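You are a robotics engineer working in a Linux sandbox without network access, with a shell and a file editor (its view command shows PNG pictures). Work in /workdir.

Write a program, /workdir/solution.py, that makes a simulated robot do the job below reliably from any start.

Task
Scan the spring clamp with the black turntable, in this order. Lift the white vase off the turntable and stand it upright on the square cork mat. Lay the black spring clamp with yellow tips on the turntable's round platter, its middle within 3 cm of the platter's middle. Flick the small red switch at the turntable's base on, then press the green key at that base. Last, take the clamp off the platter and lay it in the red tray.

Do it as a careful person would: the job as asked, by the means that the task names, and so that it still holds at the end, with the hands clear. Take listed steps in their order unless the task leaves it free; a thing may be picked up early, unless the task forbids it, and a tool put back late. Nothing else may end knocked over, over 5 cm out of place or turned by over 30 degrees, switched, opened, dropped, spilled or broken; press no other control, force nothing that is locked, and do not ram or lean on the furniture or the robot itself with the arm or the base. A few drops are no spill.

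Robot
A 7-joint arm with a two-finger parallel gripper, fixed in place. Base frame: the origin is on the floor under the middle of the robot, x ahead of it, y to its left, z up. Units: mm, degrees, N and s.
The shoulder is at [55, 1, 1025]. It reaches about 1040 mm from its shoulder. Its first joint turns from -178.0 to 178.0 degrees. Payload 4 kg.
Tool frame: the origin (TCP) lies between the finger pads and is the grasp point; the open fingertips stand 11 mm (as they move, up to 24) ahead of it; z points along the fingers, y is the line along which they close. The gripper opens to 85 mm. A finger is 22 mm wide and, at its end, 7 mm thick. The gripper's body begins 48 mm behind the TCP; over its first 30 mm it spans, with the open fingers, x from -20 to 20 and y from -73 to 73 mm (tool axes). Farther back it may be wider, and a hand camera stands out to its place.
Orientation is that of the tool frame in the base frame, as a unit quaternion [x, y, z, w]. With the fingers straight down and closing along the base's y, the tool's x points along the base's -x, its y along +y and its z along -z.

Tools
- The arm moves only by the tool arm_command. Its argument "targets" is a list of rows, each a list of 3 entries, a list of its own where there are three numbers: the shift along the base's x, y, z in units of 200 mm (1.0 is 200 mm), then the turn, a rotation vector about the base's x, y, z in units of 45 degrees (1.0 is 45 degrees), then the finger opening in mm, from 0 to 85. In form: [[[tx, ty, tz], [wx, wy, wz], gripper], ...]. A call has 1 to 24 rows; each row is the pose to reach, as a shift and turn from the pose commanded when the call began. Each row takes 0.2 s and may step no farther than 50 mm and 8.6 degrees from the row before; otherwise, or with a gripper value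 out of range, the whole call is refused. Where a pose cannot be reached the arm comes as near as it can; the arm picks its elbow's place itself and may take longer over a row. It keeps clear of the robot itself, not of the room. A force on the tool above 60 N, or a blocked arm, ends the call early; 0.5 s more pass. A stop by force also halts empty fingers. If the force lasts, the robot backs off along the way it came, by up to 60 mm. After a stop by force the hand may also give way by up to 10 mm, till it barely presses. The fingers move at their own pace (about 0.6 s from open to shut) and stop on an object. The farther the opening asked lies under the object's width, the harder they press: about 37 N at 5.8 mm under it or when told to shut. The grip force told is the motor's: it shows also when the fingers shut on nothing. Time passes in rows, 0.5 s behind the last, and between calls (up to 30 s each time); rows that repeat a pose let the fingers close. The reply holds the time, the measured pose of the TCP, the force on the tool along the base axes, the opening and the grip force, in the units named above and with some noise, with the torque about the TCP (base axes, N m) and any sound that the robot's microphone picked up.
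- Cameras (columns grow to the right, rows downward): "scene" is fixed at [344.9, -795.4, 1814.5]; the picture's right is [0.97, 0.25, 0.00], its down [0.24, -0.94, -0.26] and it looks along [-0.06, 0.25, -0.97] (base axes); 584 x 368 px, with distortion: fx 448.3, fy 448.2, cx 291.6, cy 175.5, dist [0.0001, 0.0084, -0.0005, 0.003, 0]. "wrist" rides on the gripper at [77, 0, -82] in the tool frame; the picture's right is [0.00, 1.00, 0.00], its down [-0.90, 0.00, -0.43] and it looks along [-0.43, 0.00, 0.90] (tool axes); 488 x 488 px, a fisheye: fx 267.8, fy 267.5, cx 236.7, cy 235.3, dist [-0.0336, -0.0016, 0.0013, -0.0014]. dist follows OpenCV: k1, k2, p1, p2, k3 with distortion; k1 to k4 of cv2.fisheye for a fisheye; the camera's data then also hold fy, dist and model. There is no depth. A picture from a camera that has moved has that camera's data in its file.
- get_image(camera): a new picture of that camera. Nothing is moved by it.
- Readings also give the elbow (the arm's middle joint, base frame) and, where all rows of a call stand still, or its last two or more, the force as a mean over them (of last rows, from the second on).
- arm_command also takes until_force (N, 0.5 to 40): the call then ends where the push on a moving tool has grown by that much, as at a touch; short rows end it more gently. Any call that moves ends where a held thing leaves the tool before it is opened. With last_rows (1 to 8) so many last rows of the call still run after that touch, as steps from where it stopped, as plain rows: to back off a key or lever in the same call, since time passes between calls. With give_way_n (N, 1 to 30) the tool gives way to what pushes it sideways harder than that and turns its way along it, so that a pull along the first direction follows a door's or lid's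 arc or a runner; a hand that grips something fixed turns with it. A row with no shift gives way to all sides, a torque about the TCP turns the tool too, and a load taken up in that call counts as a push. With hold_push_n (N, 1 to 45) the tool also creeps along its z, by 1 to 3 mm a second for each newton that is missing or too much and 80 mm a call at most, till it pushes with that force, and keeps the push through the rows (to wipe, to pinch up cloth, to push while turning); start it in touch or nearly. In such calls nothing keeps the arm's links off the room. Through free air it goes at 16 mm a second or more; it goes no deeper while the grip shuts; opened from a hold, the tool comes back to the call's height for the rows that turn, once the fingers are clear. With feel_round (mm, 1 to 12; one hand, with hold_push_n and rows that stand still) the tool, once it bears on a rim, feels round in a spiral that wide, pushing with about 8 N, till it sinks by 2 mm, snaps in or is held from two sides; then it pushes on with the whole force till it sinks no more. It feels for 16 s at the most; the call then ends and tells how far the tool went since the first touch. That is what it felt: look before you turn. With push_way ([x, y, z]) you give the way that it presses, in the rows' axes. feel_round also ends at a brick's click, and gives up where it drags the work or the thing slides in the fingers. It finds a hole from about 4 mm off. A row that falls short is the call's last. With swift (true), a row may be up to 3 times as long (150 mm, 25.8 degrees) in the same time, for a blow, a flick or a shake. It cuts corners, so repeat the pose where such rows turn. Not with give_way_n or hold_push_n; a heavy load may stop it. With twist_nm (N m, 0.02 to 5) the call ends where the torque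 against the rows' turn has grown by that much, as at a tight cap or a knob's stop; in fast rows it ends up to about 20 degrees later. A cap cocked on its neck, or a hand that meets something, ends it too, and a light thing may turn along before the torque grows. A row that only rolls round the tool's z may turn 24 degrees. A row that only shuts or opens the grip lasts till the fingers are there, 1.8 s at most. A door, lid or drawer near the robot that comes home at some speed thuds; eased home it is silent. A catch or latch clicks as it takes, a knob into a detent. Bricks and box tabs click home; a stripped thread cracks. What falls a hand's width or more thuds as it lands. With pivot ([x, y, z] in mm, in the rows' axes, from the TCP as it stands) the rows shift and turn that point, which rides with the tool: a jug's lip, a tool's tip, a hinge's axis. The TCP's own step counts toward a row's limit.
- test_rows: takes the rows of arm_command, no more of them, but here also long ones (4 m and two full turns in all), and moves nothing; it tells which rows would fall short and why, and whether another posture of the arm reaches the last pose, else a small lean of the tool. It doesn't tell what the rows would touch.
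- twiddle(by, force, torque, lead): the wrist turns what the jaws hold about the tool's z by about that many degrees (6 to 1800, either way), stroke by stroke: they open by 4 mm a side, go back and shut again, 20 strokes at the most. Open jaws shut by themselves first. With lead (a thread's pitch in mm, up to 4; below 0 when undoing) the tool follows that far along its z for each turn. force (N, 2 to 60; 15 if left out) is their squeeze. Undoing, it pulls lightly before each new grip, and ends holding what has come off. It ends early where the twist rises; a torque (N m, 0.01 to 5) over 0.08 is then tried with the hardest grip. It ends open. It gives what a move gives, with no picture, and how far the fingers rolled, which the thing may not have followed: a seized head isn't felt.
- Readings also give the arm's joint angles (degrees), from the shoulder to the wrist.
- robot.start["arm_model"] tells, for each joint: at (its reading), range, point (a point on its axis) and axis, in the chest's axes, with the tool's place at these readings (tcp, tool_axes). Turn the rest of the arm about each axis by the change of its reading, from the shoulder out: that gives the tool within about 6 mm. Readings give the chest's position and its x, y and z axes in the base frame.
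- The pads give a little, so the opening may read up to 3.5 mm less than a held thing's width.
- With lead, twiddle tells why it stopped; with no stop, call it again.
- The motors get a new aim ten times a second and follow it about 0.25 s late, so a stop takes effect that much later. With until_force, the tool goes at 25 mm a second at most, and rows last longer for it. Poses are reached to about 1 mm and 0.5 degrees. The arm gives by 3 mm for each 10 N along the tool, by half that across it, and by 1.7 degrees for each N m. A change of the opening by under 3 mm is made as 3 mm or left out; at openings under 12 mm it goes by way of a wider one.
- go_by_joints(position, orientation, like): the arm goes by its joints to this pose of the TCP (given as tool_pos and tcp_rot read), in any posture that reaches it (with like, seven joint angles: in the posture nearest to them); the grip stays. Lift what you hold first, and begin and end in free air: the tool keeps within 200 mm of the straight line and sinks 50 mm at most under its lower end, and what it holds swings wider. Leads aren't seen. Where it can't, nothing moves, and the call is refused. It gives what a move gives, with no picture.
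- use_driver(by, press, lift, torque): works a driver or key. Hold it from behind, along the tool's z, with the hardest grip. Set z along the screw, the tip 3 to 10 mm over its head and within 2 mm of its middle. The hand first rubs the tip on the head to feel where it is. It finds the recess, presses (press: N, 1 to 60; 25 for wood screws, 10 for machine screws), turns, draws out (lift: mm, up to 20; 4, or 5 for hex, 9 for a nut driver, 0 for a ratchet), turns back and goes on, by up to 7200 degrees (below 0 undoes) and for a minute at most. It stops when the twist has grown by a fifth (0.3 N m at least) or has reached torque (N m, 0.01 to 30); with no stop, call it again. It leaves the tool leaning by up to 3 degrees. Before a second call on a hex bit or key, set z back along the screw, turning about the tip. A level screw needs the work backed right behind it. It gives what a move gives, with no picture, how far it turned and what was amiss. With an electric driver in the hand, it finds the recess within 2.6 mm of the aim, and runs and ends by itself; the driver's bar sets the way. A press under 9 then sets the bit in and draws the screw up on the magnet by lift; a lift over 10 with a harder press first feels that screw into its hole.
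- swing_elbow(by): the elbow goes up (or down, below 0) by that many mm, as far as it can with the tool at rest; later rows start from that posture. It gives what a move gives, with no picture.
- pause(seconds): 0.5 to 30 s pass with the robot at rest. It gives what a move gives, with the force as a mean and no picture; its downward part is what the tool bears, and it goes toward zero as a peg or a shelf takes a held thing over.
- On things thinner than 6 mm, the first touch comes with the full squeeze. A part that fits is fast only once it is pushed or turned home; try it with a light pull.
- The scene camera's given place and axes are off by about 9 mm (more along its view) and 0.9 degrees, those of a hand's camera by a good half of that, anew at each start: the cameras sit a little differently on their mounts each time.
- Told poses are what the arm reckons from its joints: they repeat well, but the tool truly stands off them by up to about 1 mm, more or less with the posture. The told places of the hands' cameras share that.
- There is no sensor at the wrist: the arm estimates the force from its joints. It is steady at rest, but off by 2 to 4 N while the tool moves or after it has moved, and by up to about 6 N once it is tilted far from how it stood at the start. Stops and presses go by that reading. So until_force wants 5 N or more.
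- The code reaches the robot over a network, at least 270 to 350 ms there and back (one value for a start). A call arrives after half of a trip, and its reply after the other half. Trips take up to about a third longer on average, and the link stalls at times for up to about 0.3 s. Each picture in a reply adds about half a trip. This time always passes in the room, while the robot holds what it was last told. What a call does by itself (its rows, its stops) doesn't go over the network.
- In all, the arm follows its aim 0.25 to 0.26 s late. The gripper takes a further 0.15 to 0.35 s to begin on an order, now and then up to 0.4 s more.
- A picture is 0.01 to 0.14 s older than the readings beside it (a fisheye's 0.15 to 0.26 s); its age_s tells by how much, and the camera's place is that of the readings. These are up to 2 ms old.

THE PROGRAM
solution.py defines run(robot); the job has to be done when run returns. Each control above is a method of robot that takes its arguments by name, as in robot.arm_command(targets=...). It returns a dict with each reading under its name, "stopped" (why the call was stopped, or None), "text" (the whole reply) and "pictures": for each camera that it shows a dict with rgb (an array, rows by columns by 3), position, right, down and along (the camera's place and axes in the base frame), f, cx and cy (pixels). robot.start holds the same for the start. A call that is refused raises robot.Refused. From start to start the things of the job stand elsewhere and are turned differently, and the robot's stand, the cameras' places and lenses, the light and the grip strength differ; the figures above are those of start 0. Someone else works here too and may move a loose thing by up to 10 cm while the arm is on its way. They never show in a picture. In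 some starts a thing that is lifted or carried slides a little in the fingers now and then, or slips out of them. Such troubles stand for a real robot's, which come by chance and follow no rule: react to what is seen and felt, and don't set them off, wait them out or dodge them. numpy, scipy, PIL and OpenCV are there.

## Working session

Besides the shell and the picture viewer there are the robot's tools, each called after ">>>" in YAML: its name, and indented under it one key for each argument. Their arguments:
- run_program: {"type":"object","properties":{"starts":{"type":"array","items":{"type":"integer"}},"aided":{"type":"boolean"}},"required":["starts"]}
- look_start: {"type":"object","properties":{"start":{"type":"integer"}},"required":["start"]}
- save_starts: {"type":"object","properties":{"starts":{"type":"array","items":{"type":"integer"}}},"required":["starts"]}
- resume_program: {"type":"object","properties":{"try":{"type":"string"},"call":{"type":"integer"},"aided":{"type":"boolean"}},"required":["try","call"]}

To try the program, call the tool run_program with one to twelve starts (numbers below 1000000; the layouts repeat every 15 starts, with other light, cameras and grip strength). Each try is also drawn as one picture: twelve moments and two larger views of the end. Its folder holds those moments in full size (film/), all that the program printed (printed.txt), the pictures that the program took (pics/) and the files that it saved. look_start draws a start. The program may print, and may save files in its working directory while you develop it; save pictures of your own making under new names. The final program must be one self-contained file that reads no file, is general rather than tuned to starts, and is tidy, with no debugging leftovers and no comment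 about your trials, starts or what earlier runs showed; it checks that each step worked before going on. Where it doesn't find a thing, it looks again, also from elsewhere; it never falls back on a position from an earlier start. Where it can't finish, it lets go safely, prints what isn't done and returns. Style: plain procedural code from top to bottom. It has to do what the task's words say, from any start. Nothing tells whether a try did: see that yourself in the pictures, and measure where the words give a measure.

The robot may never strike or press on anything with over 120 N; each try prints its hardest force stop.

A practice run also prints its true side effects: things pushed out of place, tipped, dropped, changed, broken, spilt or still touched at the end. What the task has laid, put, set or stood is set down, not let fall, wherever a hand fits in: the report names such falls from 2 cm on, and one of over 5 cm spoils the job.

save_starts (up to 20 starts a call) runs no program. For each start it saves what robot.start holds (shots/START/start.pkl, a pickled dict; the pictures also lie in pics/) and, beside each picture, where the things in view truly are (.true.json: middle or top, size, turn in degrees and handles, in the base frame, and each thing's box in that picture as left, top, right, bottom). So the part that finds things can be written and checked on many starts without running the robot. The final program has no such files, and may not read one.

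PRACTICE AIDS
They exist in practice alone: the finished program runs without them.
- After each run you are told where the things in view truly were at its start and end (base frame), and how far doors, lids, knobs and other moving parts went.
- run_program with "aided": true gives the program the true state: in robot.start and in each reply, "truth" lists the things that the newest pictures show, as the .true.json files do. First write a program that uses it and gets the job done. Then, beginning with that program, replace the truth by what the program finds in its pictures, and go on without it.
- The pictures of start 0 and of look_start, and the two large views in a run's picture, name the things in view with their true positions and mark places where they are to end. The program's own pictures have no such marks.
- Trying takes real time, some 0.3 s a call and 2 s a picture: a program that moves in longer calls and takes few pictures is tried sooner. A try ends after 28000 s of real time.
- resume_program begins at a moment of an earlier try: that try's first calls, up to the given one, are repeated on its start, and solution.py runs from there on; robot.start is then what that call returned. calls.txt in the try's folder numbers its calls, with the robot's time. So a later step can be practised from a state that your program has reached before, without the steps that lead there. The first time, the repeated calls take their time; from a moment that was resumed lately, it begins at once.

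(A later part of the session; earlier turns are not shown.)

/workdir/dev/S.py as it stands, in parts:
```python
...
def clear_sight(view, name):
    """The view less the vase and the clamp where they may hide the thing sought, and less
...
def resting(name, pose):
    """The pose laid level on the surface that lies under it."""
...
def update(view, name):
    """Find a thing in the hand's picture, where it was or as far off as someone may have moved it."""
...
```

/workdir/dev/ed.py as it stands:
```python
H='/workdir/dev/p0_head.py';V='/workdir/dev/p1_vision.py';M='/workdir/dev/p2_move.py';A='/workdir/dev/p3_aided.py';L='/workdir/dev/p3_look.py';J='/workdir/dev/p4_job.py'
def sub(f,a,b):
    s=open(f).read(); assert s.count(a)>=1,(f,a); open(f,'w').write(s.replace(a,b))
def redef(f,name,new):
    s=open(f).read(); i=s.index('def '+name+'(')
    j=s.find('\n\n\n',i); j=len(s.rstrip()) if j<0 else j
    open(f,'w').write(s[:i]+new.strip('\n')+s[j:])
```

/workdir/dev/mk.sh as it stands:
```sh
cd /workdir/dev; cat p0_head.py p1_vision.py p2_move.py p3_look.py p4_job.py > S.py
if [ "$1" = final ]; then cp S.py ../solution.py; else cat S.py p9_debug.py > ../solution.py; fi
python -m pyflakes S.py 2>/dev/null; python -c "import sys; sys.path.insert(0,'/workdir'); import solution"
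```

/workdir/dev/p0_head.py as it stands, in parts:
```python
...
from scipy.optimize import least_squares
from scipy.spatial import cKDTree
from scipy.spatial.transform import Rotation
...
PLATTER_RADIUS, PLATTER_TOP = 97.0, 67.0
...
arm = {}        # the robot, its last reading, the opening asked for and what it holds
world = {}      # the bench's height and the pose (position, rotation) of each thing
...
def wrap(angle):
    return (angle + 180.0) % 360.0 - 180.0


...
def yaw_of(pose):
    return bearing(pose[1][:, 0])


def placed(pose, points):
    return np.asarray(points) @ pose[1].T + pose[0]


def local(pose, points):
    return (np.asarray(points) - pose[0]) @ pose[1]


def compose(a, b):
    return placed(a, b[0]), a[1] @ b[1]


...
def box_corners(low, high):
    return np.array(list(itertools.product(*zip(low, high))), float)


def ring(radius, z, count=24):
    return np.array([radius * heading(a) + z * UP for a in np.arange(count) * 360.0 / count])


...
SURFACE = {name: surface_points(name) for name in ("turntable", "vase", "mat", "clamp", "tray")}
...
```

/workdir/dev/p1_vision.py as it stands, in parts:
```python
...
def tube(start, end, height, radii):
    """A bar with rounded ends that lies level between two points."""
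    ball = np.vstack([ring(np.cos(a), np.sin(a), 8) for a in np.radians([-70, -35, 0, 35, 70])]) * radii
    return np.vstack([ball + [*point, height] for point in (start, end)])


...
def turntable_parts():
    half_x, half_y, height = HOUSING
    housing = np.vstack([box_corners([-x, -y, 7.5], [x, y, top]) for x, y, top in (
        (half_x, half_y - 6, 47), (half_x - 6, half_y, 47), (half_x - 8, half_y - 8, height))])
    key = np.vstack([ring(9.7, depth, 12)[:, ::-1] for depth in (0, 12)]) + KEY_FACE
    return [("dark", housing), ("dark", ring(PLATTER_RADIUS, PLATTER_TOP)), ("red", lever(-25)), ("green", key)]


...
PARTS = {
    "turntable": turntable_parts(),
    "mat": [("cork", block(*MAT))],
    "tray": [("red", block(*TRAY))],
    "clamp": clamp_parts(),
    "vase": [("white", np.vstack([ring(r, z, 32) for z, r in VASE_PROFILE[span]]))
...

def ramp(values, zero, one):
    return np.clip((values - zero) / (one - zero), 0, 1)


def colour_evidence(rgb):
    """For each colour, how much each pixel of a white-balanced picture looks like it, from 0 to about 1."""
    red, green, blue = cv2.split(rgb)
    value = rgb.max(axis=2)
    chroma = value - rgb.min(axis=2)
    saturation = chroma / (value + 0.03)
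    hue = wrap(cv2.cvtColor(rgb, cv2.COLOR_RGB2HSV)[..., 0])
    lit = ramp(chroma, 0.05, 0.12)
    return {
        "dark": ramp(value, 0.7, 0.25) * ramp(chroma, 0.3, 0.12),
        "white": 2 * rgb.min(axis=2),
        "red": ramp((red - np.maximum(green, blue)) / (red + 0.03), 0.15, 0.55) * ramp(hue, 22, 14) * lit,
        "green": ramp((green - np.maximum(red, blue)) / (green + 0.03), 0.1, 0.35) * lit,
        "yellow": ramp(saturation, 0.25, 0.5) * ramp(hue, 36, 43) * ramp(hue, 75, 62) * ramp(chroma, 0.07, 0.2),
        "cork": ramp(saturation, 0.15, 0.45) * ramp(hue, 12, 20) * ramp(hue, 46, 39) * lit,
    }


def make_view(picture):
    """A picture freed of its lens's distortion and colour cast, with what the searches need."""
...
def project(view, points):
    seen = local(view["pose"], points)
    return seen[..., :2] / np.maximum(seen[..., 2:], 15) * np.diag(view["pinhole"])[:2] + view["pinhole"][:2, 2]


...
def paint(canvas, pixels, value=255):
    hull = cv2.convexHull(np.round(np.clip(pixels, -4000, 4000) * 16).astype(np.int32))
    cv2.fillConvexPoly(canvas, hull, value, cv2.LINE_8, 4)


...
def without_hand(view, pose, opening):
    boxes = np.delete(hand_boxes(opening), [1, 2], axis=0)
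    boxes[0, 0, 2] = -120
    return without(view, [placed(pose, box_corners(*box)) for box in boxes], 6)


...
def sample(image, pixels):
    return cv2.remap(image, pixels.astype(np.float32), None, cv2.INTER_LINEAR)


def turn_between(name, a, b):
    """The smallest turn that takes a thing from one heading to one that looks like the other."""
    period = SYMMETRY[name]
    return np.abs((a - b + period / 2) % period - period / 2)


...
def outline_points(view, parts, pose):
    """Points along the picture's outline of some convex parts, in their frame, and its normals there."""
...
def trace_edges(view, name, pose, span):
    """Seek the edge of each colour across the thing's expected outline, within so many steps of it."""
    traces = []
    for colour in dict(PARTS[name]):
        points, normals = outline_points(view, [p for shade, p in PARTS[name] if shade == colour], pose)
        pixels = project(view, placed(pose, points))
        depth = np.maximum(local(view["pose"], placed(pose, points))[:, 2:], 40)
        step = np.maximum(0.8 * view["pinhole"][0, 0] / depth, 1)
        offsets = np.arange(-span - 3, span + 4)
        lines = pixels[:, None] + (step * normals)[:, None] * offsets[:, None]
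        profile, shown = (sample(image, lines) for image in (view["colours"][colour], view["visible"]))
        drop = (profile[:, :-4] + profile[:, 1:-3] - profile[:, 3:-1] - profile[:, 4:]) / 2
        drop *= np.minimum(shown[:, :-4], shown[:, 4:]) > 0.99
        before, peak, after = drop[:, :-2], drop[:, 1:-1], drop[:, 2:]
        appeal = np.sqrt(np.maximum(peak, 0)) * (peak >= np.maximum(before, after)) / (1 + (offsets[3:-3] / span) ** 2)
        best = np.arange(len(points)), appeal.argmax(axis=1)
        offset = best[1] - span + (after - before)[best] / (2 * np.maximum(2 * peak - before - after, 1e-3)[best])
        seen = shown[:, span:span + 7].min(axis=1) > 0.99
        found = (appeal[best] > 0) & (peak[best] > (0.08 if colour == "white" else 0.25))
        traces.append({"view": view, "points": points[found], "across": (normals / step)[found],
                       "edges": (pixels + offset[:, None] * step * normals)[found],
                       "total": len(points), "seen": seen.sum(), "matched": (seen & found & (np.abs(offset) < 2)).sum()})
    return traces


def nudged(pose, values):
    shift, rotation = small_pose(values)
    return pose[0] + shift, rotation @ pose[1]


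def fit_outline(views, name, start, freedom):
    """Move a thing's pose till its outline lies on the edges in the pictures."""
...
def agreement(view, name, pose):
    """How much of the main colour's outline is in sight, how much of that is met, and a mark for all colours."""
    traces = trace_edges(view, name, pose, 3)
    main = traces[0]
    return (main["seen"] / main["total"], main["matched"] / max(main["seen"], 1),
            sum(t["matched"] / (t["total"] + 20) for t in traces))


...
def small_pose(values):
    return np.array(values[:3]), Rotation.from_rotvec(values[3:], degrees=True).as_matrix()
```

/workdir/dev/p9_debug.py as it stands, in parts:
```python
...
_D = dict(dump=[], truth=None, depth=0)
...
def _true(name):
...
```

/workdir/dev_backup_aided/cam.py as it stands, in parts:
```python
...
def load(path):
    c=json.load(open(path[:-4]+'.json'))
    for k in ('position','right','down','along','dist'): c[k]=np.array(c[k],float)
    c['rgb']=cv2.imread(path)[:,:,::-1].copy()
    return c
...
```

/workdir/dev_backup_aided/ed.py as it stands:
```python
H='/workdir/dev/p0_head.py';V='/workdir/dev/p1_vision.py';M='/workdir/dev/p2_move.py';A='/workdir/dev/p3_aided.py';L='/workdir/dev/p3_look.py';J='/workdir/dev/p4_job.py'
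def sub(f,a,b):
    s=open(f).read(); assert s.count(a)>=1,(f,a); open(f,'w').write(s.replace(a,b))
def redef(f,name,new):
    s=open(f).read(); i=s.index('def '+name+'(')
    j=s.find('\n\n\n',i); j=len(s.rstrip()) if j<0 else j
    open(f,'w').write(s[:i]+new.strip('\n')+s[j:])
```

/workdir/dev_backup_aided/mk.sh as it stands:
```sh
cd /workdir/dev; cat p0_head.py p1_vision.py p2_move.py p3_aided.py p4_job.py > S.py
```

```bash
cd /workdir; cut -c1-170 runs/009_start9/log.txt | grep -v " pic "
```

```text
   0.0  spot turntable ok [774. 118. 720.] yaw -47 tilt 0 ERR [ 3. 12.  0.] 1.5 tt 0
   0.0  spot tray ok [ 603.8 -281.2  720. ] yaw 32 tilt 0 ERR [-3.2 16.8  0. ] 1.9 tt 0
   0.0  spot mat ok [ 419.4 -151.8  720. ] yaw 5 tilt 0 ERR [ 0.4 23.2  0. ] 2.0 tt 0
   0.0  spot clamp ok [528.6 -85.6 720. ] yaw -46 tilt 0 ERR [ 0.4 20.3  0. ] 1.2 tt 2
   0.0  spot vase ok [834.7 115.4 787. ] yaw -13 tilt 0 ERR [12.7 14.4  0. ] 0.0 tt 0
  14.6   travel ok [742. 230. 967.] [ 46  60  52  42 -17  75 -61] elbow z 1232
  18.2   travel ok [728. 106. 952.] [ 20  49  28  52 -23  73  12] elbow z 1299
  22.0   travel ok [770. -12. 966.] [-11  54   6  43 -36  77  82] elbow z 1272
  26.5    POSTURE swing_elbow [ -26.   34.  -15.  122. -123.   31.  161.]
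  31.3    POSTURE go_by_joints [-15.  16.   0. 114. -82.  34. 109.]
  35.2   travel ok [627.  25. 904.] [ -11   34    6  123 -118   42  152] elbow z 1375
  35.2  calibrate True [770.8 106.5 720.3] yaw -45 tilt 0 ERR [-0.2  0.5  0.3] 0.1 tt 0 cam [ 0.1 -4.   6.8]
  39.6   travel ok [ 536. -246.  876.] [  2  33  43 112 -59  27  53] elbow z 1375
  39.6   update tray ok q[1. 1.] [ 606.  -297.6  720.3] yaw 33 tilt 0 ERR [-1.   0.4  0.3] 0.5 tt 0
  39.6  locate tray [ 606.  -297.6  720.3] yaw 33 tilt 0 ERR [-1.   0.4  0.3] 0.5 tt 0
  42.4   travel ok [478. -76. 874.] [ 25  25  48 123 -43  30  43] elbow z 1403
  42.4   update clamp ok q[1.   0.93] [ 525.7 -107.3  720.3] yaw -45 tilt 0 ERR [-2.4 -1.5  0.3] 0.3 tt 2
  42.4  locate clamp [ 525.7 -107.3  720.3] yaw -45 tilt 0 ERR [-2.4 -1.5  0.3] 0.3 tt 2
  46.6   travel ok [410. -76. 859.] [ 61  53  85 126 -45  44 -35] elbow z 1272
  46.6   update mat ok q[1.   0.97] [ 419.1 -174.5  720.3] yaw 6 tilt 0 ERR [0.1 0.5 0.3] 0.6 tt 0
  46.6  locate mat [ 419.1 -174.5  720.3] yaw 6 tilt 0 ERR [0.1 0.5 0.3] 0.6 tt 0
  51.1   travel ok [760. 104. 967.] [ 30  46  46  68 -43  55  26] elbow z 1314
  51.1   update vase ok q[1.   0.99] [821.6 100.1 787.3] yaw 11 tilt 0 ERR [-0.4 -0.9  0.3] 0.0 tt 0
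  51.1  locate vase [821.6 100.1 787.3] yaw 11 tilt 0 ERR [-0.4 -0.9  0.3] 0.0 tt 0
  51.1   plan_grasp vase [813. 104. 856.] open 85.0 tilt 45 twist -30 room 269
  55.9   travel ok [753. 128. 920.] [ 56  58  66  86 -47  28 -11] elbow z 1242
  55.9   update vase ok q[1.   0.98] [821.1 100.4 787.3] yaw 9 tilt 0 ERR [-0.9 -0.6  0.3] 0.0 tt 0
  59.4   update vase ok q[1.   0.98] [821.2 100.3 787.3] yaw 5 tilt 0 ERR [-0.8 -0.7  0.3] 0.0 tt 0
  62.9   update vase ok q[1. 1.] [821.   99.9 787.3] yaw 3 tilt 0 ERR [-1.  -1.1  0.3] 0.0 tt 0
  67.8  pick vase ok w 58.5 f 43.4
  75.4  travel ok [ 400. -186.  823.] [-72  41 -12 126 -66  41 158] elbow z 1341
  75.4  update_grip [ 411.  -180.8  754.2] yaw 60 tilt 2 ERR [ 3.  -0.8  0.2] 0.0 tt 1 q[0.7 1. ] w 58.5
  75.4  update mat ok q[0.24 1.  ] [ 418.5 -175.4  720.3] yaw 7 tilt 0 ERR [-0.5 -0.4  0.3] 0.4 tt 0
  77.3  travel ok [ 399. -188.  824.] [-70  40 -11 125 -64  41 154] elbow z 1349
  77.3  update_grip [ 407.6 -183.2  754.7] yaw 60 tilt 0 ERR [ 0.6 -1.2  1.7] 0.0 tt 2 q[0.71 1.  ] w 58.5
  77.3  update mat ok q[0.28 0.93] [ 418.2 -174.8  720.3] yaw 6 tilt 0 ERR [-0.8  0.2  0.3] 0.6 tt 0
  77.3   stop: stopped in row 15: the force on the tool changed by as much as was asked; the commanded po [-2.8, -0.7, 0.0] [398.4, -187.1, 799.5] 58.5
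  81.9  lower_until_touch vase height -0.0 lean 0 force [-2.8 -0.7  0. ]
  90.3   travel ok [ 362. -157.  922.] [  8   5  39 131  -8  30   9] elbow z 1443
  90.3   update vase ok q[1.   0.85] [ 404.8 -181.3  730.3] yaw 76 tilt 0 ERR [-0.2 -0.3  0.3] 0.0 tt 0
  90.3   update mat ok q[0.8  0.97] [ 419.3 -174.9  720.3] yaw 6 tilt 0 ERR [0.3 0.1 0.3] 0.6 tt 0
  90.3   update clamp ok q[1.   0.57] [ 527.4 -105.9  720.3] yaw -45 tilt 0 ERR [-0.7 -0.1  0.3] 0.3 tt 2
  90.3  locate vase [ 404.8 -181.3  730.3] yaw 76 tilt 0 ERR [-0.2 -0.3  0.3] 0.0 tt 0
  93.4   travel ok [476. -94. 874.] [  6  21  24 122 -23  25  22] elbow z 1416
  93.4   update clamp ok q[1.   0.94] [ 526.  -106.8  720.3] yaw -45 tilt 0 ERR [-2.1 -0.9  0.3] 0.2 tt 2
  93.4  locate clamp [ 526.  -106.8  720.3] yaw -45 tilt 0 ERR [-2.1 -0.9  0.3] 0.2 tt 2
  93.4   plan_grasp clamp [ 529. -110.  745.] open 78 tilt 25 twist -32 room 26
  98.4   travel ok [502. -83. 827.] [ 32  35  42 125 -32  10 -14] elbow z 1366
  98.4   update clamp ok q[1.   0.91] [ 526.5 -106.5  720.3] yaw -45 tilt 0 ERR [-1.6 -0.6  0.3] 0.1 tt 2
 101.9   update clamp ok q[0.99 0.86] [ 526.1 -106.6  720.3] yaw -45 tilt 0 ERR [-2.1 -0.8  0.3] 0.1 tt 2
 105.4   update clamp ok q[0.51 0.73] [ 526.3 -106.5  720.3] yaw -45 tilt 0 ERR [-1.9 -0.7  0.3] 0.1 tt 2
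 110.9  pick clamp ok w 58.8 f 43.4
 115.8  travel ok [775. 108. 836.] [ 17  52  17  72 -23  34  18] elbow z 1283
 115.8  update_grip [772.8 107.2 816.8] yaw 9 tilt 10 ERR [-1.  -1.3  5.8] 3.5 tt 1 q[0.39 0.77] w 58.8
 115.8  update turntable ok q[0.56 0.95] [770.2 105.9 720.3] yaw -45 tilt 0 ERR [-0.8 -0.1  0.3] 0.1 tt 0
 118.4  travel ok [775. 106. 828.] [ 14  58  18  55 -21  55  14] elbow z 1245
 118.4  update_grip [769.5 103.6 811.4] yaw 9 tilt 11 ERR [-2.6 -3.   6.4] 5.5 tt 9 q[0.38 0.79] w 58.8
 118.4  update turntable ok q[0.63 0.89] [770.  105.6 720.3] yaw -45 tilt 0 ERR [-1.  -0.4  0.3] 0.0 tt 0
 121.0  travel ok [775. 105. 829.] [  6  58   9  58 -28  53  23] elbow z 1250
 121.0  update_grip [769.8 105.5 811.8] yaw 10 tilt 0 ERR [-3.  -2.3  2.8] 5.8 tt 14 q[0.38 0.77] w 58.8
 121.0  update turntable ok q[0.63 0.9 ] [770.1 105.9 720.3] yaw -45 tilt 0 ERR [-0.9 -0.1  0.3] 0.1 tt 0
 121.0   stop: stopped in row 10: the force on the tool changed by as much as was asked; the commanded po [0.7, 2.0, 2.1] [775.3, 105.6, 815.1] 58.8
 124.5  lower_until_touch clamp height 10.5 lean 0 force [0.7 2.  2.1]
 130.8   travel ok [695.  95. 930.] [ 18  35  17  87 -19  35  16] elbow z 1368
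 130.8   update clamp ok q[1.   0.68] [769.8 111.6 787.3] yaw 12 tilt 0 ERR [ 1.5 -0.9  0.3] 0.5 tt 2
 134.4   travel ok [684. 174. 906.] [ 63  56  60  83 -17  39 -53] elbow z 1254
 134.4   update clamp ok q[1.   0.67] [770.7 109.8 787.3] yaw 13 tilt 0 ERR [ 2.3 -2.6  0.3] 0.9 tt 2
 134.4   spot clamp ok [760.7 114.4 787.3] yaw 11 tilt 0 ERR [-7.6  1.9  0.3] 0.5 tt 2
 141.7   travel ok [681. 101. 960.] [ 23  32  21  87 -19  39  15] elbow z 1381
 141.7   update clamp ok q[1.   0.73] [771.4 111.1 787.3] yaw 12 tilt 0 ERR [ 3.1 -1.4  0.3] 0.2 tt 2
 141.7  locate clamp [771.4 111.1 787.3] yaw 12 tilt 0 ERR [ 3.1 -1.4  0.3] 0.2 tt 2
 148.1  travel ok [638. 266. 820.] [ 76  77  68  74 -18  50 -79] elbow z 1112
 148.1  update turntable ok q[0.82 0.65] [770.8 105.9 720.3] yaw -45 tilt 0 ERR [-0.2 -0.1  0.3] 0.2 tt 0
 148.1  update clamp NOTFOUND q[1.   0.49] [771.4 111.1 787.3] yaw 12 tilt 0 ERR [ 3.1 -1.4  0.3] 0.2 tt 2
 152.2   travel ok [698.  98. 930.] [ 18  35  16  86 -17  35  13] elbow z 1367
 152.2   update clamp ok q[1.   0.82] [770.1 111.4 787.3] yaw 12 tilt 0 ERR [ 1.8 -1.1  0.3] 0.1 tt 2
 152.2  locate clamp [770.1 111.4 787.3] yaw 12 tilt 0 ERR [ 1.8 -1.1  0.3] 0.1 tt 2
 157.8  travel ok [640. 267. 820.] [ 75  76  66  73 -15  50 -81] elbow z 1121
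 157.8  update turntable ok q[0.82 0.64] [771.3 105.7 720.3] yaw -45 tilt 0 ERR [ 0.3 -0.3  0.3] 0.2 tt 0
 157.8  switch_is_on False
 162.1  travel ok [707. 294. 798.] [61 78 46 51 12 60 -9] elbow z 1104
 167.6  move [748.6 253.6 767.5] [ 1.8 -1.4 -0.7]
 169.4  move [747.4 254.6 771.2] [ 1.1  1.4 -3.9]
 171.0  move [745.9 256.4 775.8] [-1.8  0.6 -4.2]
 172.5  move [745.1 257.  779.7] [-3.1  2.  -4.1]
 172.5   heard click
 173.9  move [746.9 255.7 783.8] [ 1.6 -0.4 -1.1]
 182.9  travel ok [640. 266. 821.] [ 74  76  65  73 -14  50 -82] elbow z 1123
 182.9  update turntable ok q[0.83 0.67] [771.3 105.9 720.3] yaw -45 tilt 0 ERR [ 0.3 -0.1  0.3] 0.1 tt 0
 182.9  update clamp NOTFOUND q[1.   0.55] [770.1 111.4 787.3] yaw 12 tilt 0 ERR [ 1.8 -1.1  0.3] 0.1 tt 2
 187.2   travel ok [696. 100. 930.] [ 16  35  11  86 -12  34  10] elbow z 1369
 187.2   update clamp ok q[1.   0.76] [770.7 111.4 787.3] yaw 12 tilt 0 ERR [ 2.3 -1.1  0.3] 0.1 tt 2
 187.2  locate clamp [770.7 111.4 787.3] yaw 12 tilt 0 ERR [ 2.3 -1.1  0.3] 0.1 tt 2
 193.8  travel ok [641. 265. 820.] [ 74  76  65  73 -14  50 -81] elbow z 1122
 193.8  update turntable ok q[0.82 0.77] [770.8 106.1 720.3] yaw -45 tilt 0 ERR [-0.2  0.1  0.3] 0.2 tt 0
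 193.8  switch_is_on True
 199.1   travel ok [573. 184. 781.] [ 80  74  62  98 -17  30 -80] elbow z 1136
 199.1   update clamp NOTFOUND q[1.   0.32] [770.7 111.4 787.3] yaw 12 tilt 0 ERR [ 2.3 -1.1  0.3] 0.1 tt 2
 206.2   move [601.9 156.5 754. ] [-0.46  1.15 -0.45]
 207.6   move [602.8 155.8 753.8] [-0.24  1.6  -2.58]
 209.1   move [603.6 154.9 753.8] [-1.46  1.54 -1.56]
 209.1    heard click
 210.5   move [604.5 154.2 753.8] [-1.78  1.08 -1.  ]
 211.9   move [605.  153.6 753.8] [-4.45  1.21 -1.3 ]
 213.4   move [605.1 153.5 753.9] [-7.09  2.69 -0.72]
 214.8   move [605.1 153.4 753.9] [-8.76  3.64 -0.38]
 218.5  push_key True
 224.0   travel ok [696. 100. 930.] [ 15  35  10  85 -10  35   8] elbow z 1368
 224.0   update clamp ok q[1.   0.78] [770.7 111.8 787.3] yaw 12 tilt 0 ERR [ 2.3 -0.7  0.3] 0.1 tt 2
 224.0  locate clamp [770.7 111.8 787.3] yaw 12 tilt 0 ERR [ 2.3 -0.7  0.3] 0.1 tt 2
 224.0   plan_grasp clamp [778. 113. 811.] open 78 tilt 10 twist 3 room 276
 230.8   travel ok [762. 110. 898.] [12 56 10 45 -9 70  7] elbow z 1261
 230.8   update clamp ok q[1.   0.76] [769.5 111.9 787.3] yaw 12 tilt 0 ERR [ 1.1 -0.5  0.3] 0.1 tt 2
 234.7   update clamp ok q[1.  0.8] [769.5 111.4 787.3] yaw 12 tilt 0 ERR [ 1.2 -1.1  0.3] 0.1 tt 2
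 238.2   update clamp ok q[0.74 0.68] [768.5 110.9 787.3] yaw 12 tilt 0 ERR [ 0.2 -1.5  0.3] 0.2 tt 2
 243.6  pick clamp ok w 59.2 f 44.3
 248.9  travel ok [ 613. -292.  803.] [-34  53  -3  69  -9  54  71] elbow z 1276
 248.9  update_grip [ 604.1 -298.2  781.7] yaw 34 tilt 4 ERR [-1.6 -2.8  2.7] 0.2 tt 2 q[0.43 0.85] w 59.2
 248.9  update tray ok q[0.67 0.95] [ 607.  -298.4  720.3] yaw 33 tilt 0 ERR [ 0.  -0.4  0.3] 0.5 tt 0
 251.0  travel ok [ 619. -299.  804.] [-36  51  -3  76 -14  44  72] elbow z 1291
 251.0  update_grip [ 611.8 -303.7  782. ] yaw 28 tilt 2 ERR [-1.4 -3.3  4. ] 0.7 tt 7 q[0.43 0.86] w 59.2
 251.0  update tray ok q[0.62 0.99] [ 606.9 -298.6  720.3] yaw 33 tilt 0 ERR [-0.1 -0.6  0.3] 0.5 tt 0
 251.0   stop: stopped in row 20: the force on the tool changed by as much as was asked; the commanded po [-0.2, 1.2, 1.3] [620.1, -297.6, 749.8] 59.2
 256.9  lower_until_touch clamp height 1.4 lean 2 force [-0.2  1.2  1.3]
 264.2   travel ok [ 546. -267.  866.] [-20  31  13 109 -28  16  26] elbow z 1384
 264.2   update clamp ok q[1.   0.64] [ 614.8 -302.5  723.3] yaw 28 tilt 0 ERR [ 0.9 -2.  -0.7] 0.2 tt 2
 267.8   travel ok [ 585. -200.  842.] [ 37  61  66 103 -34  28 -42] elbow z 1223
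 267.8   update clamp NOTFOUND q[1.   0.39] [ 614.8 -302.5  723.3] yaw 28 tilt 0 ERR [ 0.9 -2.  -0.7] 0.2 tt 2
 267.8   spot clamp ok [ 630.1 -293.3  723.3] yaw 26 tilt 0 ERR [16.2  7.3 -0.7] 1.7 tt 2
 274.8   travel ok [ 558. -256.  896.] [-13  29  21 106 -29  23  26] elbow z 1391
 274.8   update clamp ok q[1.  0.7] [ 615.1 -302.6  723.3] yaw 28 tilt 0 ERR [ 1.2 -2.  -0.7] 0.1 tt 2
 278.4   travel ok [ 500. -337.  869.] [-82  46 -38 101 -25  29  94] elbow z 1318
 278.4   update clamp ok q[1.   0.61] [ 615.7 -300.9  723.3] yaw 28 tilt 0 ERR [ 1.8 -0.3 -0.7] 0.3 tt 2
 278.4   spot clamp ok [ 629.9 -294.8  723.3] yaw 26 tilt 0 ERR [16.1  5.7 -0.7] 2.0 tt 2
 285.6   travel ok [ 554. -255.  926.] [-12  26  22 105 -25  27  22] elbow z 1402
 285.6   update clamp ok q[1.   0.72] [ 614.3 -302.4  723.3] yaw 28 tilt 0 ERR [ 0.4 -1.9 -0.7] 0.2 tt 2
 285.6   update tray ok q[1. 1.] [ 605.8 -298.1  720.3] yaw 34 tilt 0 ERR [-1.2 -0.1  0.3] 0.5 tt 0
 285.6  locate clamp [ 614.3 -302.4  723.3] yaw 28 tilt 0 ERR [ 0.4 -1.9 -0.7] 0.2 tt 2
 288.7   travel ok [ 358. -156.  922.] [  0   4  30 132  -6  29   7] elbow z 1444
 288.7   update vase ok q[1.   0.95] [ 404.7 -181.1  730.3] yaw 71 tilt 0 ERR [-0.3 -0.1  0.3] 0.0 tt 0
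 288.7   update mat ok q[0.8  0.97] [ 419.1 -174.8  720.3] yaw 6 tilt 0 ERR [0.1 0.2 0.3] 0.6 tt 0
 288.7  locate vase [ 404.7 -181.1  730.3] yaw 71 tilt 0 ERR [-0.3 -0.1  0.3] 0.0 tt 0
 291.0  travel ok [ 358. -157. 1040.] [  3  -8  27 116   5  55  -5] elbow z 1442
 291.0  END cpu 37
```

View /workdir/runs/009_start9/film.png

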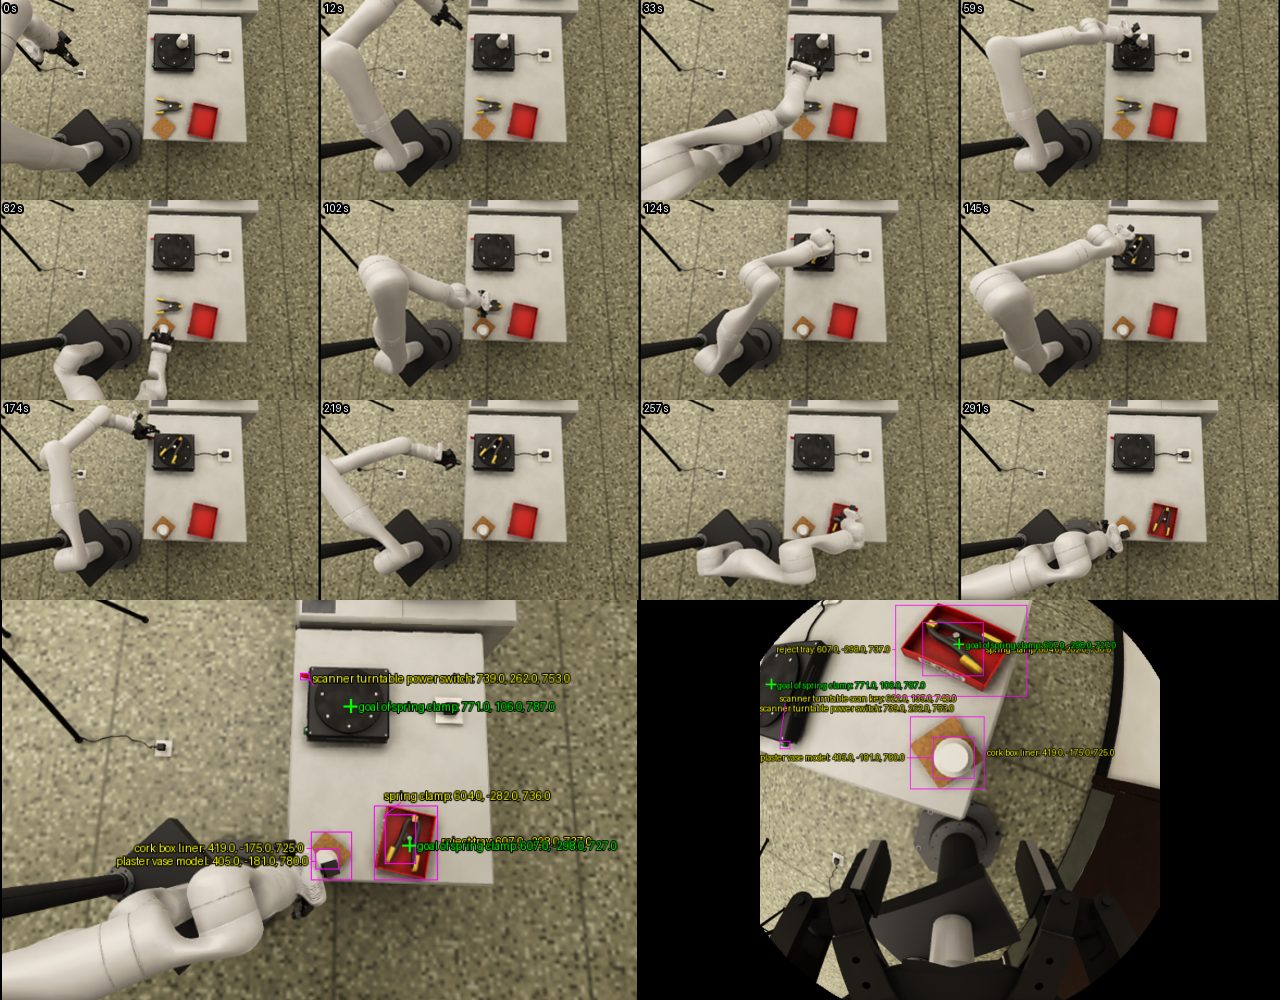

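```bash
cd /workdir; cat > dev/replay.py <<'E'
"""Shared helpers for replaying dumps."""
import sys,pickle,glob,time,numpy as np,cv2
sys.path.insert(0,'/workdir/dev'); import S
exec(open('/workdir/dev/p9_debug.py').read().split('class _Spy')[0],S.__dict__)
def frames(r,only=None):
    D=pickle.load(open(r+'/dump.pkl','rb'))
    for i,d in enumerate(D):
        if (only and i not in only) or (not only and d['cam']['model']!='fisheye'): continue
        S.world.clear(); S.world.update(d['world']); S._D['truth']=d['truth']; S.arm['camera error']=d['error']
        cam=dict(d['cam'],rgb=cv2.imdecode(d['cam']['rgb'],1)); d['raw']=cam['rgb']
        if d['held']: S.world[d['held'][0]]=S.compose(d['tool'],d['held'][1])
        v=S.make_view(cam)
        if cam['model']=='fisheye':
            v['pose']=S.compose(v['told'],d['error']); v=S.without_hand(v,d['tool'],d['width'])
        yield i,d,v
def overlay(v,items,chan=None,size=400):
    im=np.dstack([np.clip(v['grey'],0,1)**0.7*255]*3).astype(np.uint8)
    if chan: im[...,1]=np.clip(0.4*im[...,1]+150*v['colours'][chan],0,255); im[...,0]//=2; im[...,2]//=2
    im[v['visible']==0,0]=120
    im=cv2.resize(im,None,fx=2,fy=2,interpolation=cv2.INTER_CUBIC)
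    for n,p in items:
        for c in dict(S.PARTS[n]):
            pts,_=S.outline_points(v,n,c,p) if S.outline_points.__code__.co_argcount==4 else S.outline_points(v,[q for s,q in S.PARTS[n] if s==c],p)
            for u in S.project(v,S.placed(p,pts)): cv2.circle(im,tuple(int(x) for x in np.round((2*u+0.5)*4)),4,(0,0,255) if c==S.PARTS[n][0][0] else (255,255,0),-1,8,2)
    u=2*S.project(v,S.placed(items[0][1],S.SURFACE[items[0][0]])); c=np.clip((u.min(0)+u.max(0))/2,0,1400); h=int(min(max((u.max(0)-u.min(0)).max()/2+20,60),600))
    im=cv2.getRectSubPix(im,(2*h,2*h),tuple(map(float,c)))
    return cv2.resize(im,(size,)*2,interpolation=cv2.INTER_AREA if 2*h>size else cv2.INTER_CUBIC)
def sheet(ims,cols,out='/tmp/all.png'):
    while len(ims)%cols: ims.append(ims[0]*0)
    cv2.imwrite(out,np.vstack([np.hstack(ims[i:i+cols]) for i in range(0,len(ims),cols)]))
E
grep -B1 -e "update clamp" -e update_grip runs/009_start9/log.txt | grep pic | awk '{printf "%s:%s ",$1,$3}'
cat > /tmp/r4.py <<'E'
import sys; sys.path.insert(0,'/workdir/dev')
from replay import *
a=[];b=[]
for i,d,v in frames(sys.argv[1],list(map(int,sys.argv[2:]))):
    p=S.world['clamp']; a.append(overlay(S.clear_sight(v,'clamp'),[('clamp',p)],'yellow')); b.append(cv2.resize(d['raw'][:,:,::-1],(400,400)))
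sheet(b+a,len(a))
E
python /tmp/r4.py runs/009_start9 20 24 27 40
```

```text
42.4:7 75.4:13 77.3:14 93.4:16 98.4:17 101.9:18 105.4:19 115.8:20 118.4:21 121.0:22 130.8:23 134.4:24 141.7:26 152.2:28 187.2:31 199.1:33 224.0:34 230.8:35 234.7:36 238.2:37 248.9:38 251.0:39 264.2:40 267.8:41 274.8:43 278.4:44 285.6:46 
```

View /tmp/all.png

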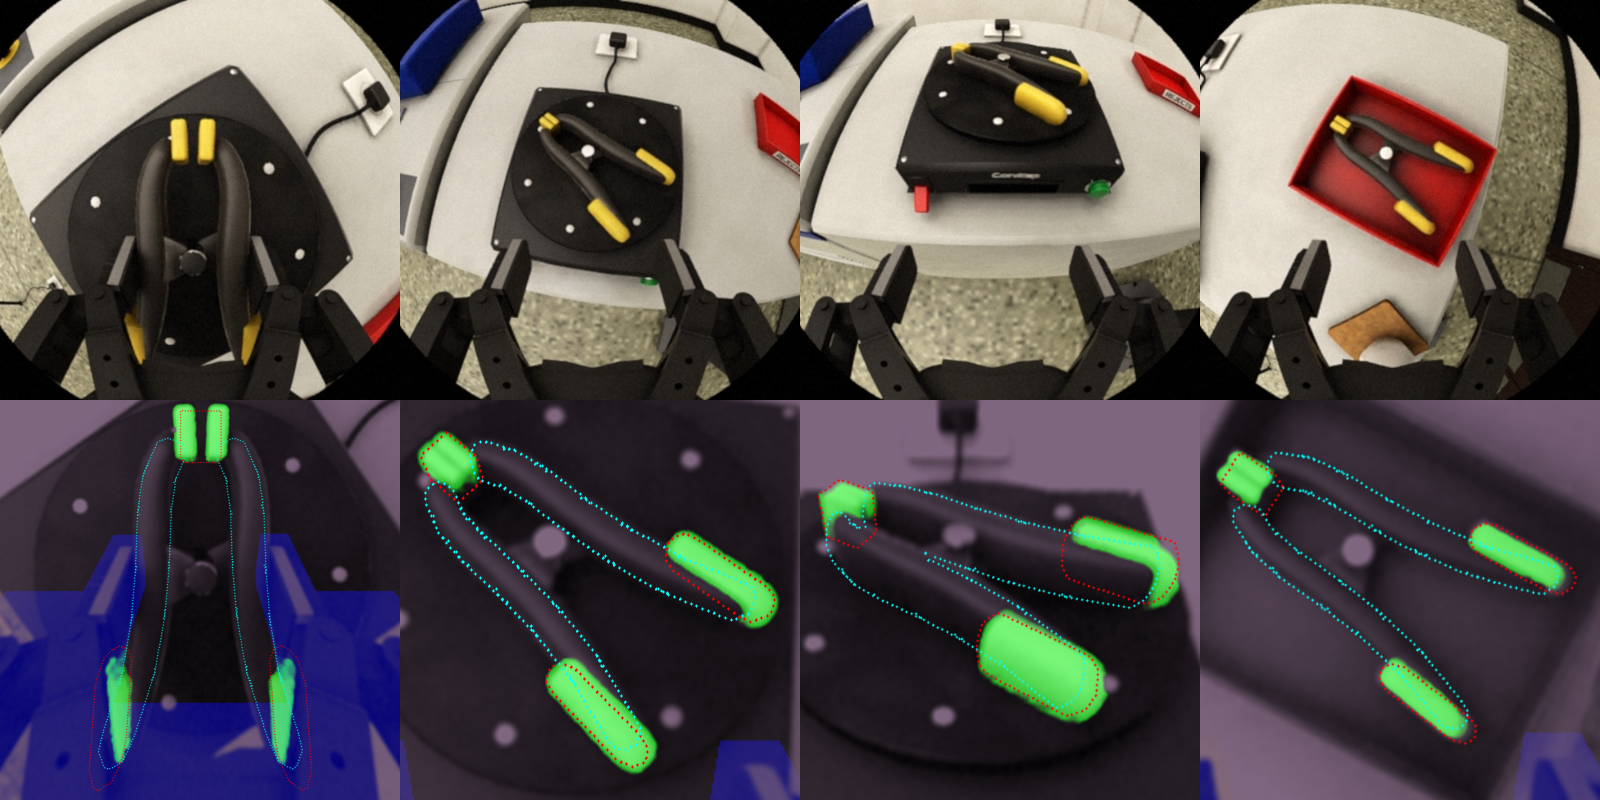

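```bash
cd /workdir; cat > /tmp/conv.py <<'E'
import sys,os; sys.path.insert(0,'/workdir/dev')
from replay import *
CAL=pickle.load(open('/workdir/dev/cal.pkl','rb'))
for r,c in CAL.items():
    if r.endswith('start9') or r.endswith('start7'): continue
    out=[]; w={'bench':720.}
    for d in pickle.load(open(r+'/dump.pkl','rb')):
        S._D['truth']=d['truth']
        for n in S._NAMES:
            t=S._true(n)
            if t: w[n]=t[0]
        out.append(dict(cam=dict(d['cam'],rgb=cv2.imencode('.jpg',d['cam']['rgb'],[1,97])[1]),truth=d['truth'],tool=d['tool'],width=d['width'],held=d['held'],world=dict(w),error=S.small_pose(c)))
    o='old/'+r.split('/')[1]; os.makedirs(o,exist_ok=True); pickle.dump(out,open(o+'/dump.pkl','wb'))
E
python /tmp/conv.py; cat > /tmp/r5.py <<'E'
import sys; sys.path.insert(0,'/workdir/dev')
from replay import *
rng=np.random.default_rng(0); R={}
for r in sorted(glob.glob('old/*'))+sys.argv[1:]:
    for i,d,v in frames(r):
        t=S._true('clamp'); n='clamp'
        if not t or t[1]>4 or (d['held'] and d['held'][0]==n): continue
        tr=S.resting(n,t[0]); ray=v['pose'][0]-tr[0]; dist=np.linalg.norm(ray); sl=np.degrees(np.arccos(ray[2]/dist))
        v=S.clear_sight(v,n)
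        if dist>330 or S.agreement(v,n,tr)[0]<0.1: continue
        p=S.fit_outline([v],n,S.nudged(tr,[*rng.normal(0,2,2),0,0,0,rng.normal(0,1.5)]),S.LEVEL)
        e=S.local(tr,p[0]); a=S.agreement(v,n,p)
        R.setdefault((int(tr[0][2]-720),'near' if dist<170 else 'top' if sl<25 else 'slant'),[]).append([np.hypot(*e[:2]),S.turn_between(n,S.yaw_of(p),S.yaw_of(tr)),a[1]])
for k,x in sorted(R.items()): print(k,len(x),'err',np.percentile(x,[50,90,100],axis=0).T[:2].round(1).tolist(),'met',np.percentile(x,[0,10,50],axis=0).T[2].round(2))
E
python /tmp/r5.py runs/009*; cat > /tmp/e6.py <<'E'
import sys; sys.path.insert(0,'/workdir/dev')
from ed import *
sub(V,'''ramp(saturation, 0.25, 0.5) * ramp(hue, 36, 43) * ramp(hue, 75, 62) * ramp(chroma, 0.07, 0.2),''','''1.3 * ramp(1.5 * np.minimum(red, green) - 0.5 * red - blue, 0, 0.45),''')
sub(H,'from scipy.spatial import cKDTree','from scipy.spatial import ConvexHull, cKDTree')
sub(V,'''def ramp(''','''FACES = {name: [ConvexHull(points).equations for _, points in parts] for name, parts in PARTS.items()}


def ramp(''')
sub(V,'''}


FACES''','''}
FACES''')
sub(V,'''("dark", ring(PLATTER_RADIUS, PLATTER_TOP)), ("red"''','''("dark", platter), ("red"''')
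sub(V,'''    key = np.vstack''','''    platter = np.vstack([ring(PLATTER_RADIUS, z) for z in (height, PLATTER_TOP)])
    key = np.vstack''')
redef(V,'outline_points','''
def hidden(faces, points, eye):
    """Which points lie behind, or deep in, the convex body with these faces."""
    rays = (eye - points) / np.linalg.norm(eye - points, axis=1, keepdims=True)
    slopes = rays @ faces[:, :3].T + 1e-9
    crossings = -(points @ faces[:, :3].T + faces[:, 3]) / slopes
    entry = np.where(slopes < 0, crossings, -np.inf).max(axis=1)
    return np.where(slopes > 0, crossings, np.inf).min(axis=1) > np.maximum(entry, 0) + 2


def outline_points(view, name, colour, pose):
    """Points of a thing along the outline of one of its colours in the picture, and the normals there."""
    covered = np.zeros(view["grey"].shape, np.uint8)
    points, normals = [], []
    for corners in [points for shade, points in PARTS[name] if shade == colour]:
        pixels = np.clip(project(view, placed(pose, corners)), -4000, 4000)
        paint(covered, pixels)
        loop = cv2.convexHull(pixels.astype(np.float32), returnPoints=False).ravel()
        loop = np.append(loop, loop[0])
        sides = np.diff(pixels[loop], axis=0)
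        ends = np.append(0, np.cumsum(np.linalg.norm(sides, axis=1) + 1e-6))
        count = int(np.clip(ends[-1] / 3, 8, 160))
        stations = (np.arange(count) + 0.5) * ends[-1] / count
        side = np.searchsorted(ends, stations) - 1
        points.append(np.column_stack([np.interp(stations, ends, axis) for axis in corners[loop].T]))
        normals.append(sides[side, ::-1] * [1, -1] / np.diff(ends)[side, None])
    points, normals = np.vstack(points), np.vstack(normals)
    keep = sample(covered, (project(view, placed(pose, points)) + 2 * normals)[None])[0] < 128
    for (shade, _), faces in zip(PARTS[name], FACES[name]):
        if shade != colour:
            keep &= ~hidden(faces, points, local(pose, view["pose"][0]))
    return points[keep], normals[keep]
''')
sub(V,'''        points, normals = outline_points(view, [p for shade, p in PARTS[name] if shade == colour], pose)
''','''        points, normals = outline_points(view, name, colour, pose)
        if len(points) == 0:
            continue
''')
sub(V,'''    main = traces[0]
''','''    main = traces[0] if traces else {"seen": 0, "matched": 0, "total": 1}
''')
E
python /tmp/e6.py; sh dev/mk.sh; python /tmp/r5.py runs/009*
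```

```text
(0, 'near') 13 err [[1.5, 2.2, 2.4], [0.2, 0.9, 1.6]] met [0.73 0.74 0.87]
(0, 'slant') 19 err [[2.6, 6.9, 9.2], [0.6, 2.3, 4.8]] met [0.   0.22 0.35]
(0, 'top') 27 err [[2.2, 2.9, 8.1], [0.2, 0.6, 0.9]] met [0.81 0.85 0.92]
(2, 'top') 1 err [[1.7, 1.7, 1.7], [0.1, 0.1, 0.1]] met [0.71 0.71 0.71]
(3, 'top') 11 err [[1.9, 2.6, 2.9], [0.3, 0.5, 0.5]] met [0.37 0.6  0.7 ]
(66, 'near') 1 err [[2.8, 2.8, 2.8], [0.8, 0.8, 0.8]] met [0.71 0.71 0.71]
(66, 'slant') 5 err [[4.2, 4.4, 4.5], [0.9, 1.5, 1.6]] met [0.45 0.46 0.48]
(66, 'top') 6 err [[2.6, 2.9, 3.0], [0.7, 1.0, 1.0]] met [0.73 0.73 0.74]
(67, 'near') 10 err [[1.5, 2.6, 3.0], [0.2, 1.4, 2.1]] met [0.61 0.68 0.79]
(67, 'slant') 43 err [[2.3, 4.7, 29.8], [0.8, 2.7, 10.7]] met [0.41 0.46 0.5 ]
(67, 'top') 29 err [[1.8, 3.4, 4.1], [0.4, 0.8, 0.9]] met [0.58 0.63 0.8 ]
(0, 'near') 13 err [[1.5, 2.1, 2.3], [0.2, 1.0, 1.6]] met [0.71 0.72 0.83]
(0, 'slant') 19 err [[2.2, 7.7, 10.1], [0.4, 3.1, 5.6]] met [0.1  0.25 0.51]
(0, 'top') 27 err [[2.0, 2.8, 11.6], [0.2, 0.6, 1.8]] met [0.65 0.82 0.87]
(2, 'top') 1 err [[1.7, 1.7, 1.7], [0.1, 0.1, 0.1]] met [0.84 0.84 0.84]
(3, 'top') 11 err [[1.9, 2.4, 2.5], [0.3, 0.7, 0.8]] met [0.63 0.71 0.84]
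(66, 'near') 1 err [[3.0, 3.0, 3.0], [0.8, 0.8, 0.8]] met [0.87 0.87 0.87]
(66, 'slant') 5 err [[2.9, 3.0, 3.0], [1.1, 1.3, 1.3]] met [0.61 0.64 0.69]
(66, 'top') 6 err [[2.7, 2.9, 2.9], [1.0, 1.0, 1.0]] met [0.88 0.89 0.91]
(67, 'near') 10 err [[1.7, 6.7, 7.3], [0.3, 1.8, 6.7]] met [0.58 0.66 0.83]
(67, 'slant') 43 err [[1.7, 10.7, 53.9], [0.3, 1.2, 5.2]] met [0.2  0.34 0.7 ]
(67, 'top') 29 err [[1.2, 2.0, 2.2], [0.2, 0.5, 0.5]] met [0.78 0.83 0.88]
```

```bash
cd /workdir; cat > /tmp/shape.py <<'E'
import sys; sys.path.insert(0,'/workdir/dev')
from replay import *
from scipy.optimize import least_squares
which='clamp'
def clamp(g):
    x0,x1,w,z0,z1, xa,ya,xb,yb,sl,sw,sh,sz, aw,ah,az=g[:16]; ys=g[16:]
    parts=[("yellow",S.box_corners([x0,-w,z0],[x1,w,z1]))]
    xs=[60,50,35,10,-12,-38,-66]
    for s in (1,-1):
        parts.append(("yellow",S.tube([xa,s*ya],[xb,s*yb],sz,[sl,sw,sh])))
        for i in range(len(xs)-1): parts.append(("dark",S.tube([xs[i],s*ys[i]],[xs[i+1],s*ys[i+1]],az,[aw,aw,ah])))
    return parts
f=clamp; g=np.array([57.0, 75.8, 8.0, 7.3, 24.0, -36.2, 37.9, -71.6, 40.5, 8.4, 6.6, 13.1, 13.4, 7.4, 13.0, 10.5, 14.2, 18.3, 20.5, 21.7, 23.4, 28.1, 37.3])
F=[]
for r in sorted(glob.glob('old/*'))+glob.glob('runs/009*'):
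    for i,d,v in frames(r):
        t=S._true('clamp'); n='clamp'
        if not t or t[1]>4 or (d['held'] and d['held'][0]==n): continue
        tr=S.resting(n,t[0]); ray=v['pose'][0]-tr[0]; dist=np.linalg.norm(ray); sl=np.degrees(np.arccos(ray[2]/dist))
        v=S.clear_sight(v,n); a=S.agreement(v,n,tr)
        if dist<290 and sl<62 and a[0]>0.5 and a[1]>0.3: F.append((dict(v,colours={c:v['colours'][c] for c in('yellow','dark')}),tr))
F=F[::1]; print(len(F))
def sd(pix,pts):
    h=cv2.convexHull(pix.astype(np.float32))[:,0].astype(float); e=np.roll(h,-1,0)-h; n=e[:,::-1]*[1,-1]/(np.linalg.norm(e,axis=1)[:,None]+1e-9)
    return (pts@n.T-(h*n).sum(1)).max(1)
g0=g.copy()
for span in (5,4,4):
    S.PARTS[which]=f(g); S.FACES[which]=[S.ConvexHull(p).equations for _,p in f(g)]; E=[]
    F2=[(v,S.fit_outline([v],which,p,S.LEVEL)) for v,p in F]; o=np.array([[*S.local(a[1],b[1][0])[:2],S.wrap(S.yaw_of(b[1])-S.yaw_of(a[1]))] for a,b in zip(F,F2)]); print(np.median(o,0).round(2),o.std(0).round(2),np.percentile([S.agreement(v,which,p)[1] for v,p in F2],[0,10,50]).round(2))
    for v,p in F2:
        for c,t in zip(dict(S.PARTS[which]),S.trace_edges(v,which,p,span)):
            if len(t['edges']): E.append((v,p,c,t['edges'],np.linalg.norm(t['across'],axis=1)))
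    def res(g):
        P=f(g); return np.concatenate([np.min([sd(S.project(v,S.placed(p,q)),e) for s,q in P if s==c],axis=0)*w for v,p,c,e,w in E]+[(g-g0)*1.0])
    s=least_squares(res,g,loss='cauchy',f_scale=1,max_nfev=7,jac=lambda g:(lambda r0:np.column_stack([(res(g+0.1*e)-r0)/0.1 for e in np.eye(len(g))]))(res(g))); g=s.x
    print(g.round(1).tolist(),np.median(abs(s.fun)).round(2))
S.PARTS[which]=f(g); S.FACES[which]=[S.ConvexHull(p).equations for _,p in f(g)]
F2.sort(key=lambda x:S.agreement(x[0],which,x[1])[1])
sheet([overlay(v,[(which,p)],'yellow') for v,p in F2[:16:2]],4)
E
python /tmp/shape.py
```

```text
115
[ 0.04 -0.69 -0.19] [1.16 1.2  0.4 ] [0.41 0.68 0.84]
[57.2, 75.8, 7.4, 7.5, 24.5, -35.7, 36.1, -70.8, 39.4, 8.3, 8.3, 13.3, 11.9, 7.5, 12.8, 11.2, 13.2, 18.0, 20.1, 21.4, 23.1, 28.4, 37.4] 0.49
[ 0.14 -0.82 -0.16] [1.1  1.19 0.45] [0.47 0.79 0.86]
[57.7, 75.8, 7.4, 7.2, 24.5, -35.6, 36.2, -70.8, 39.5, 8.3, 8.1, 13.3, 11.9, 7.5, 12.0, 12.1, 13.0, 17.8, 20.0, 21.3, 23.0, 28.3, 37.2] 0.45
[ 0.18 -0.82 -0.16] [1.1  1.1  0.39] [0.64 0.8  0.87]
[57.9, 75.6, 7.4, 13.4, 24.5, -35.6, 36.2, -70.7, 39.5, 8.5, 8.2, 13.3, 11.8, 7.5, 11.1, 13.0, 12.9, 17.6, 19.9, 21.2, 22.9, 28.1, 37.1] 0.44
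```

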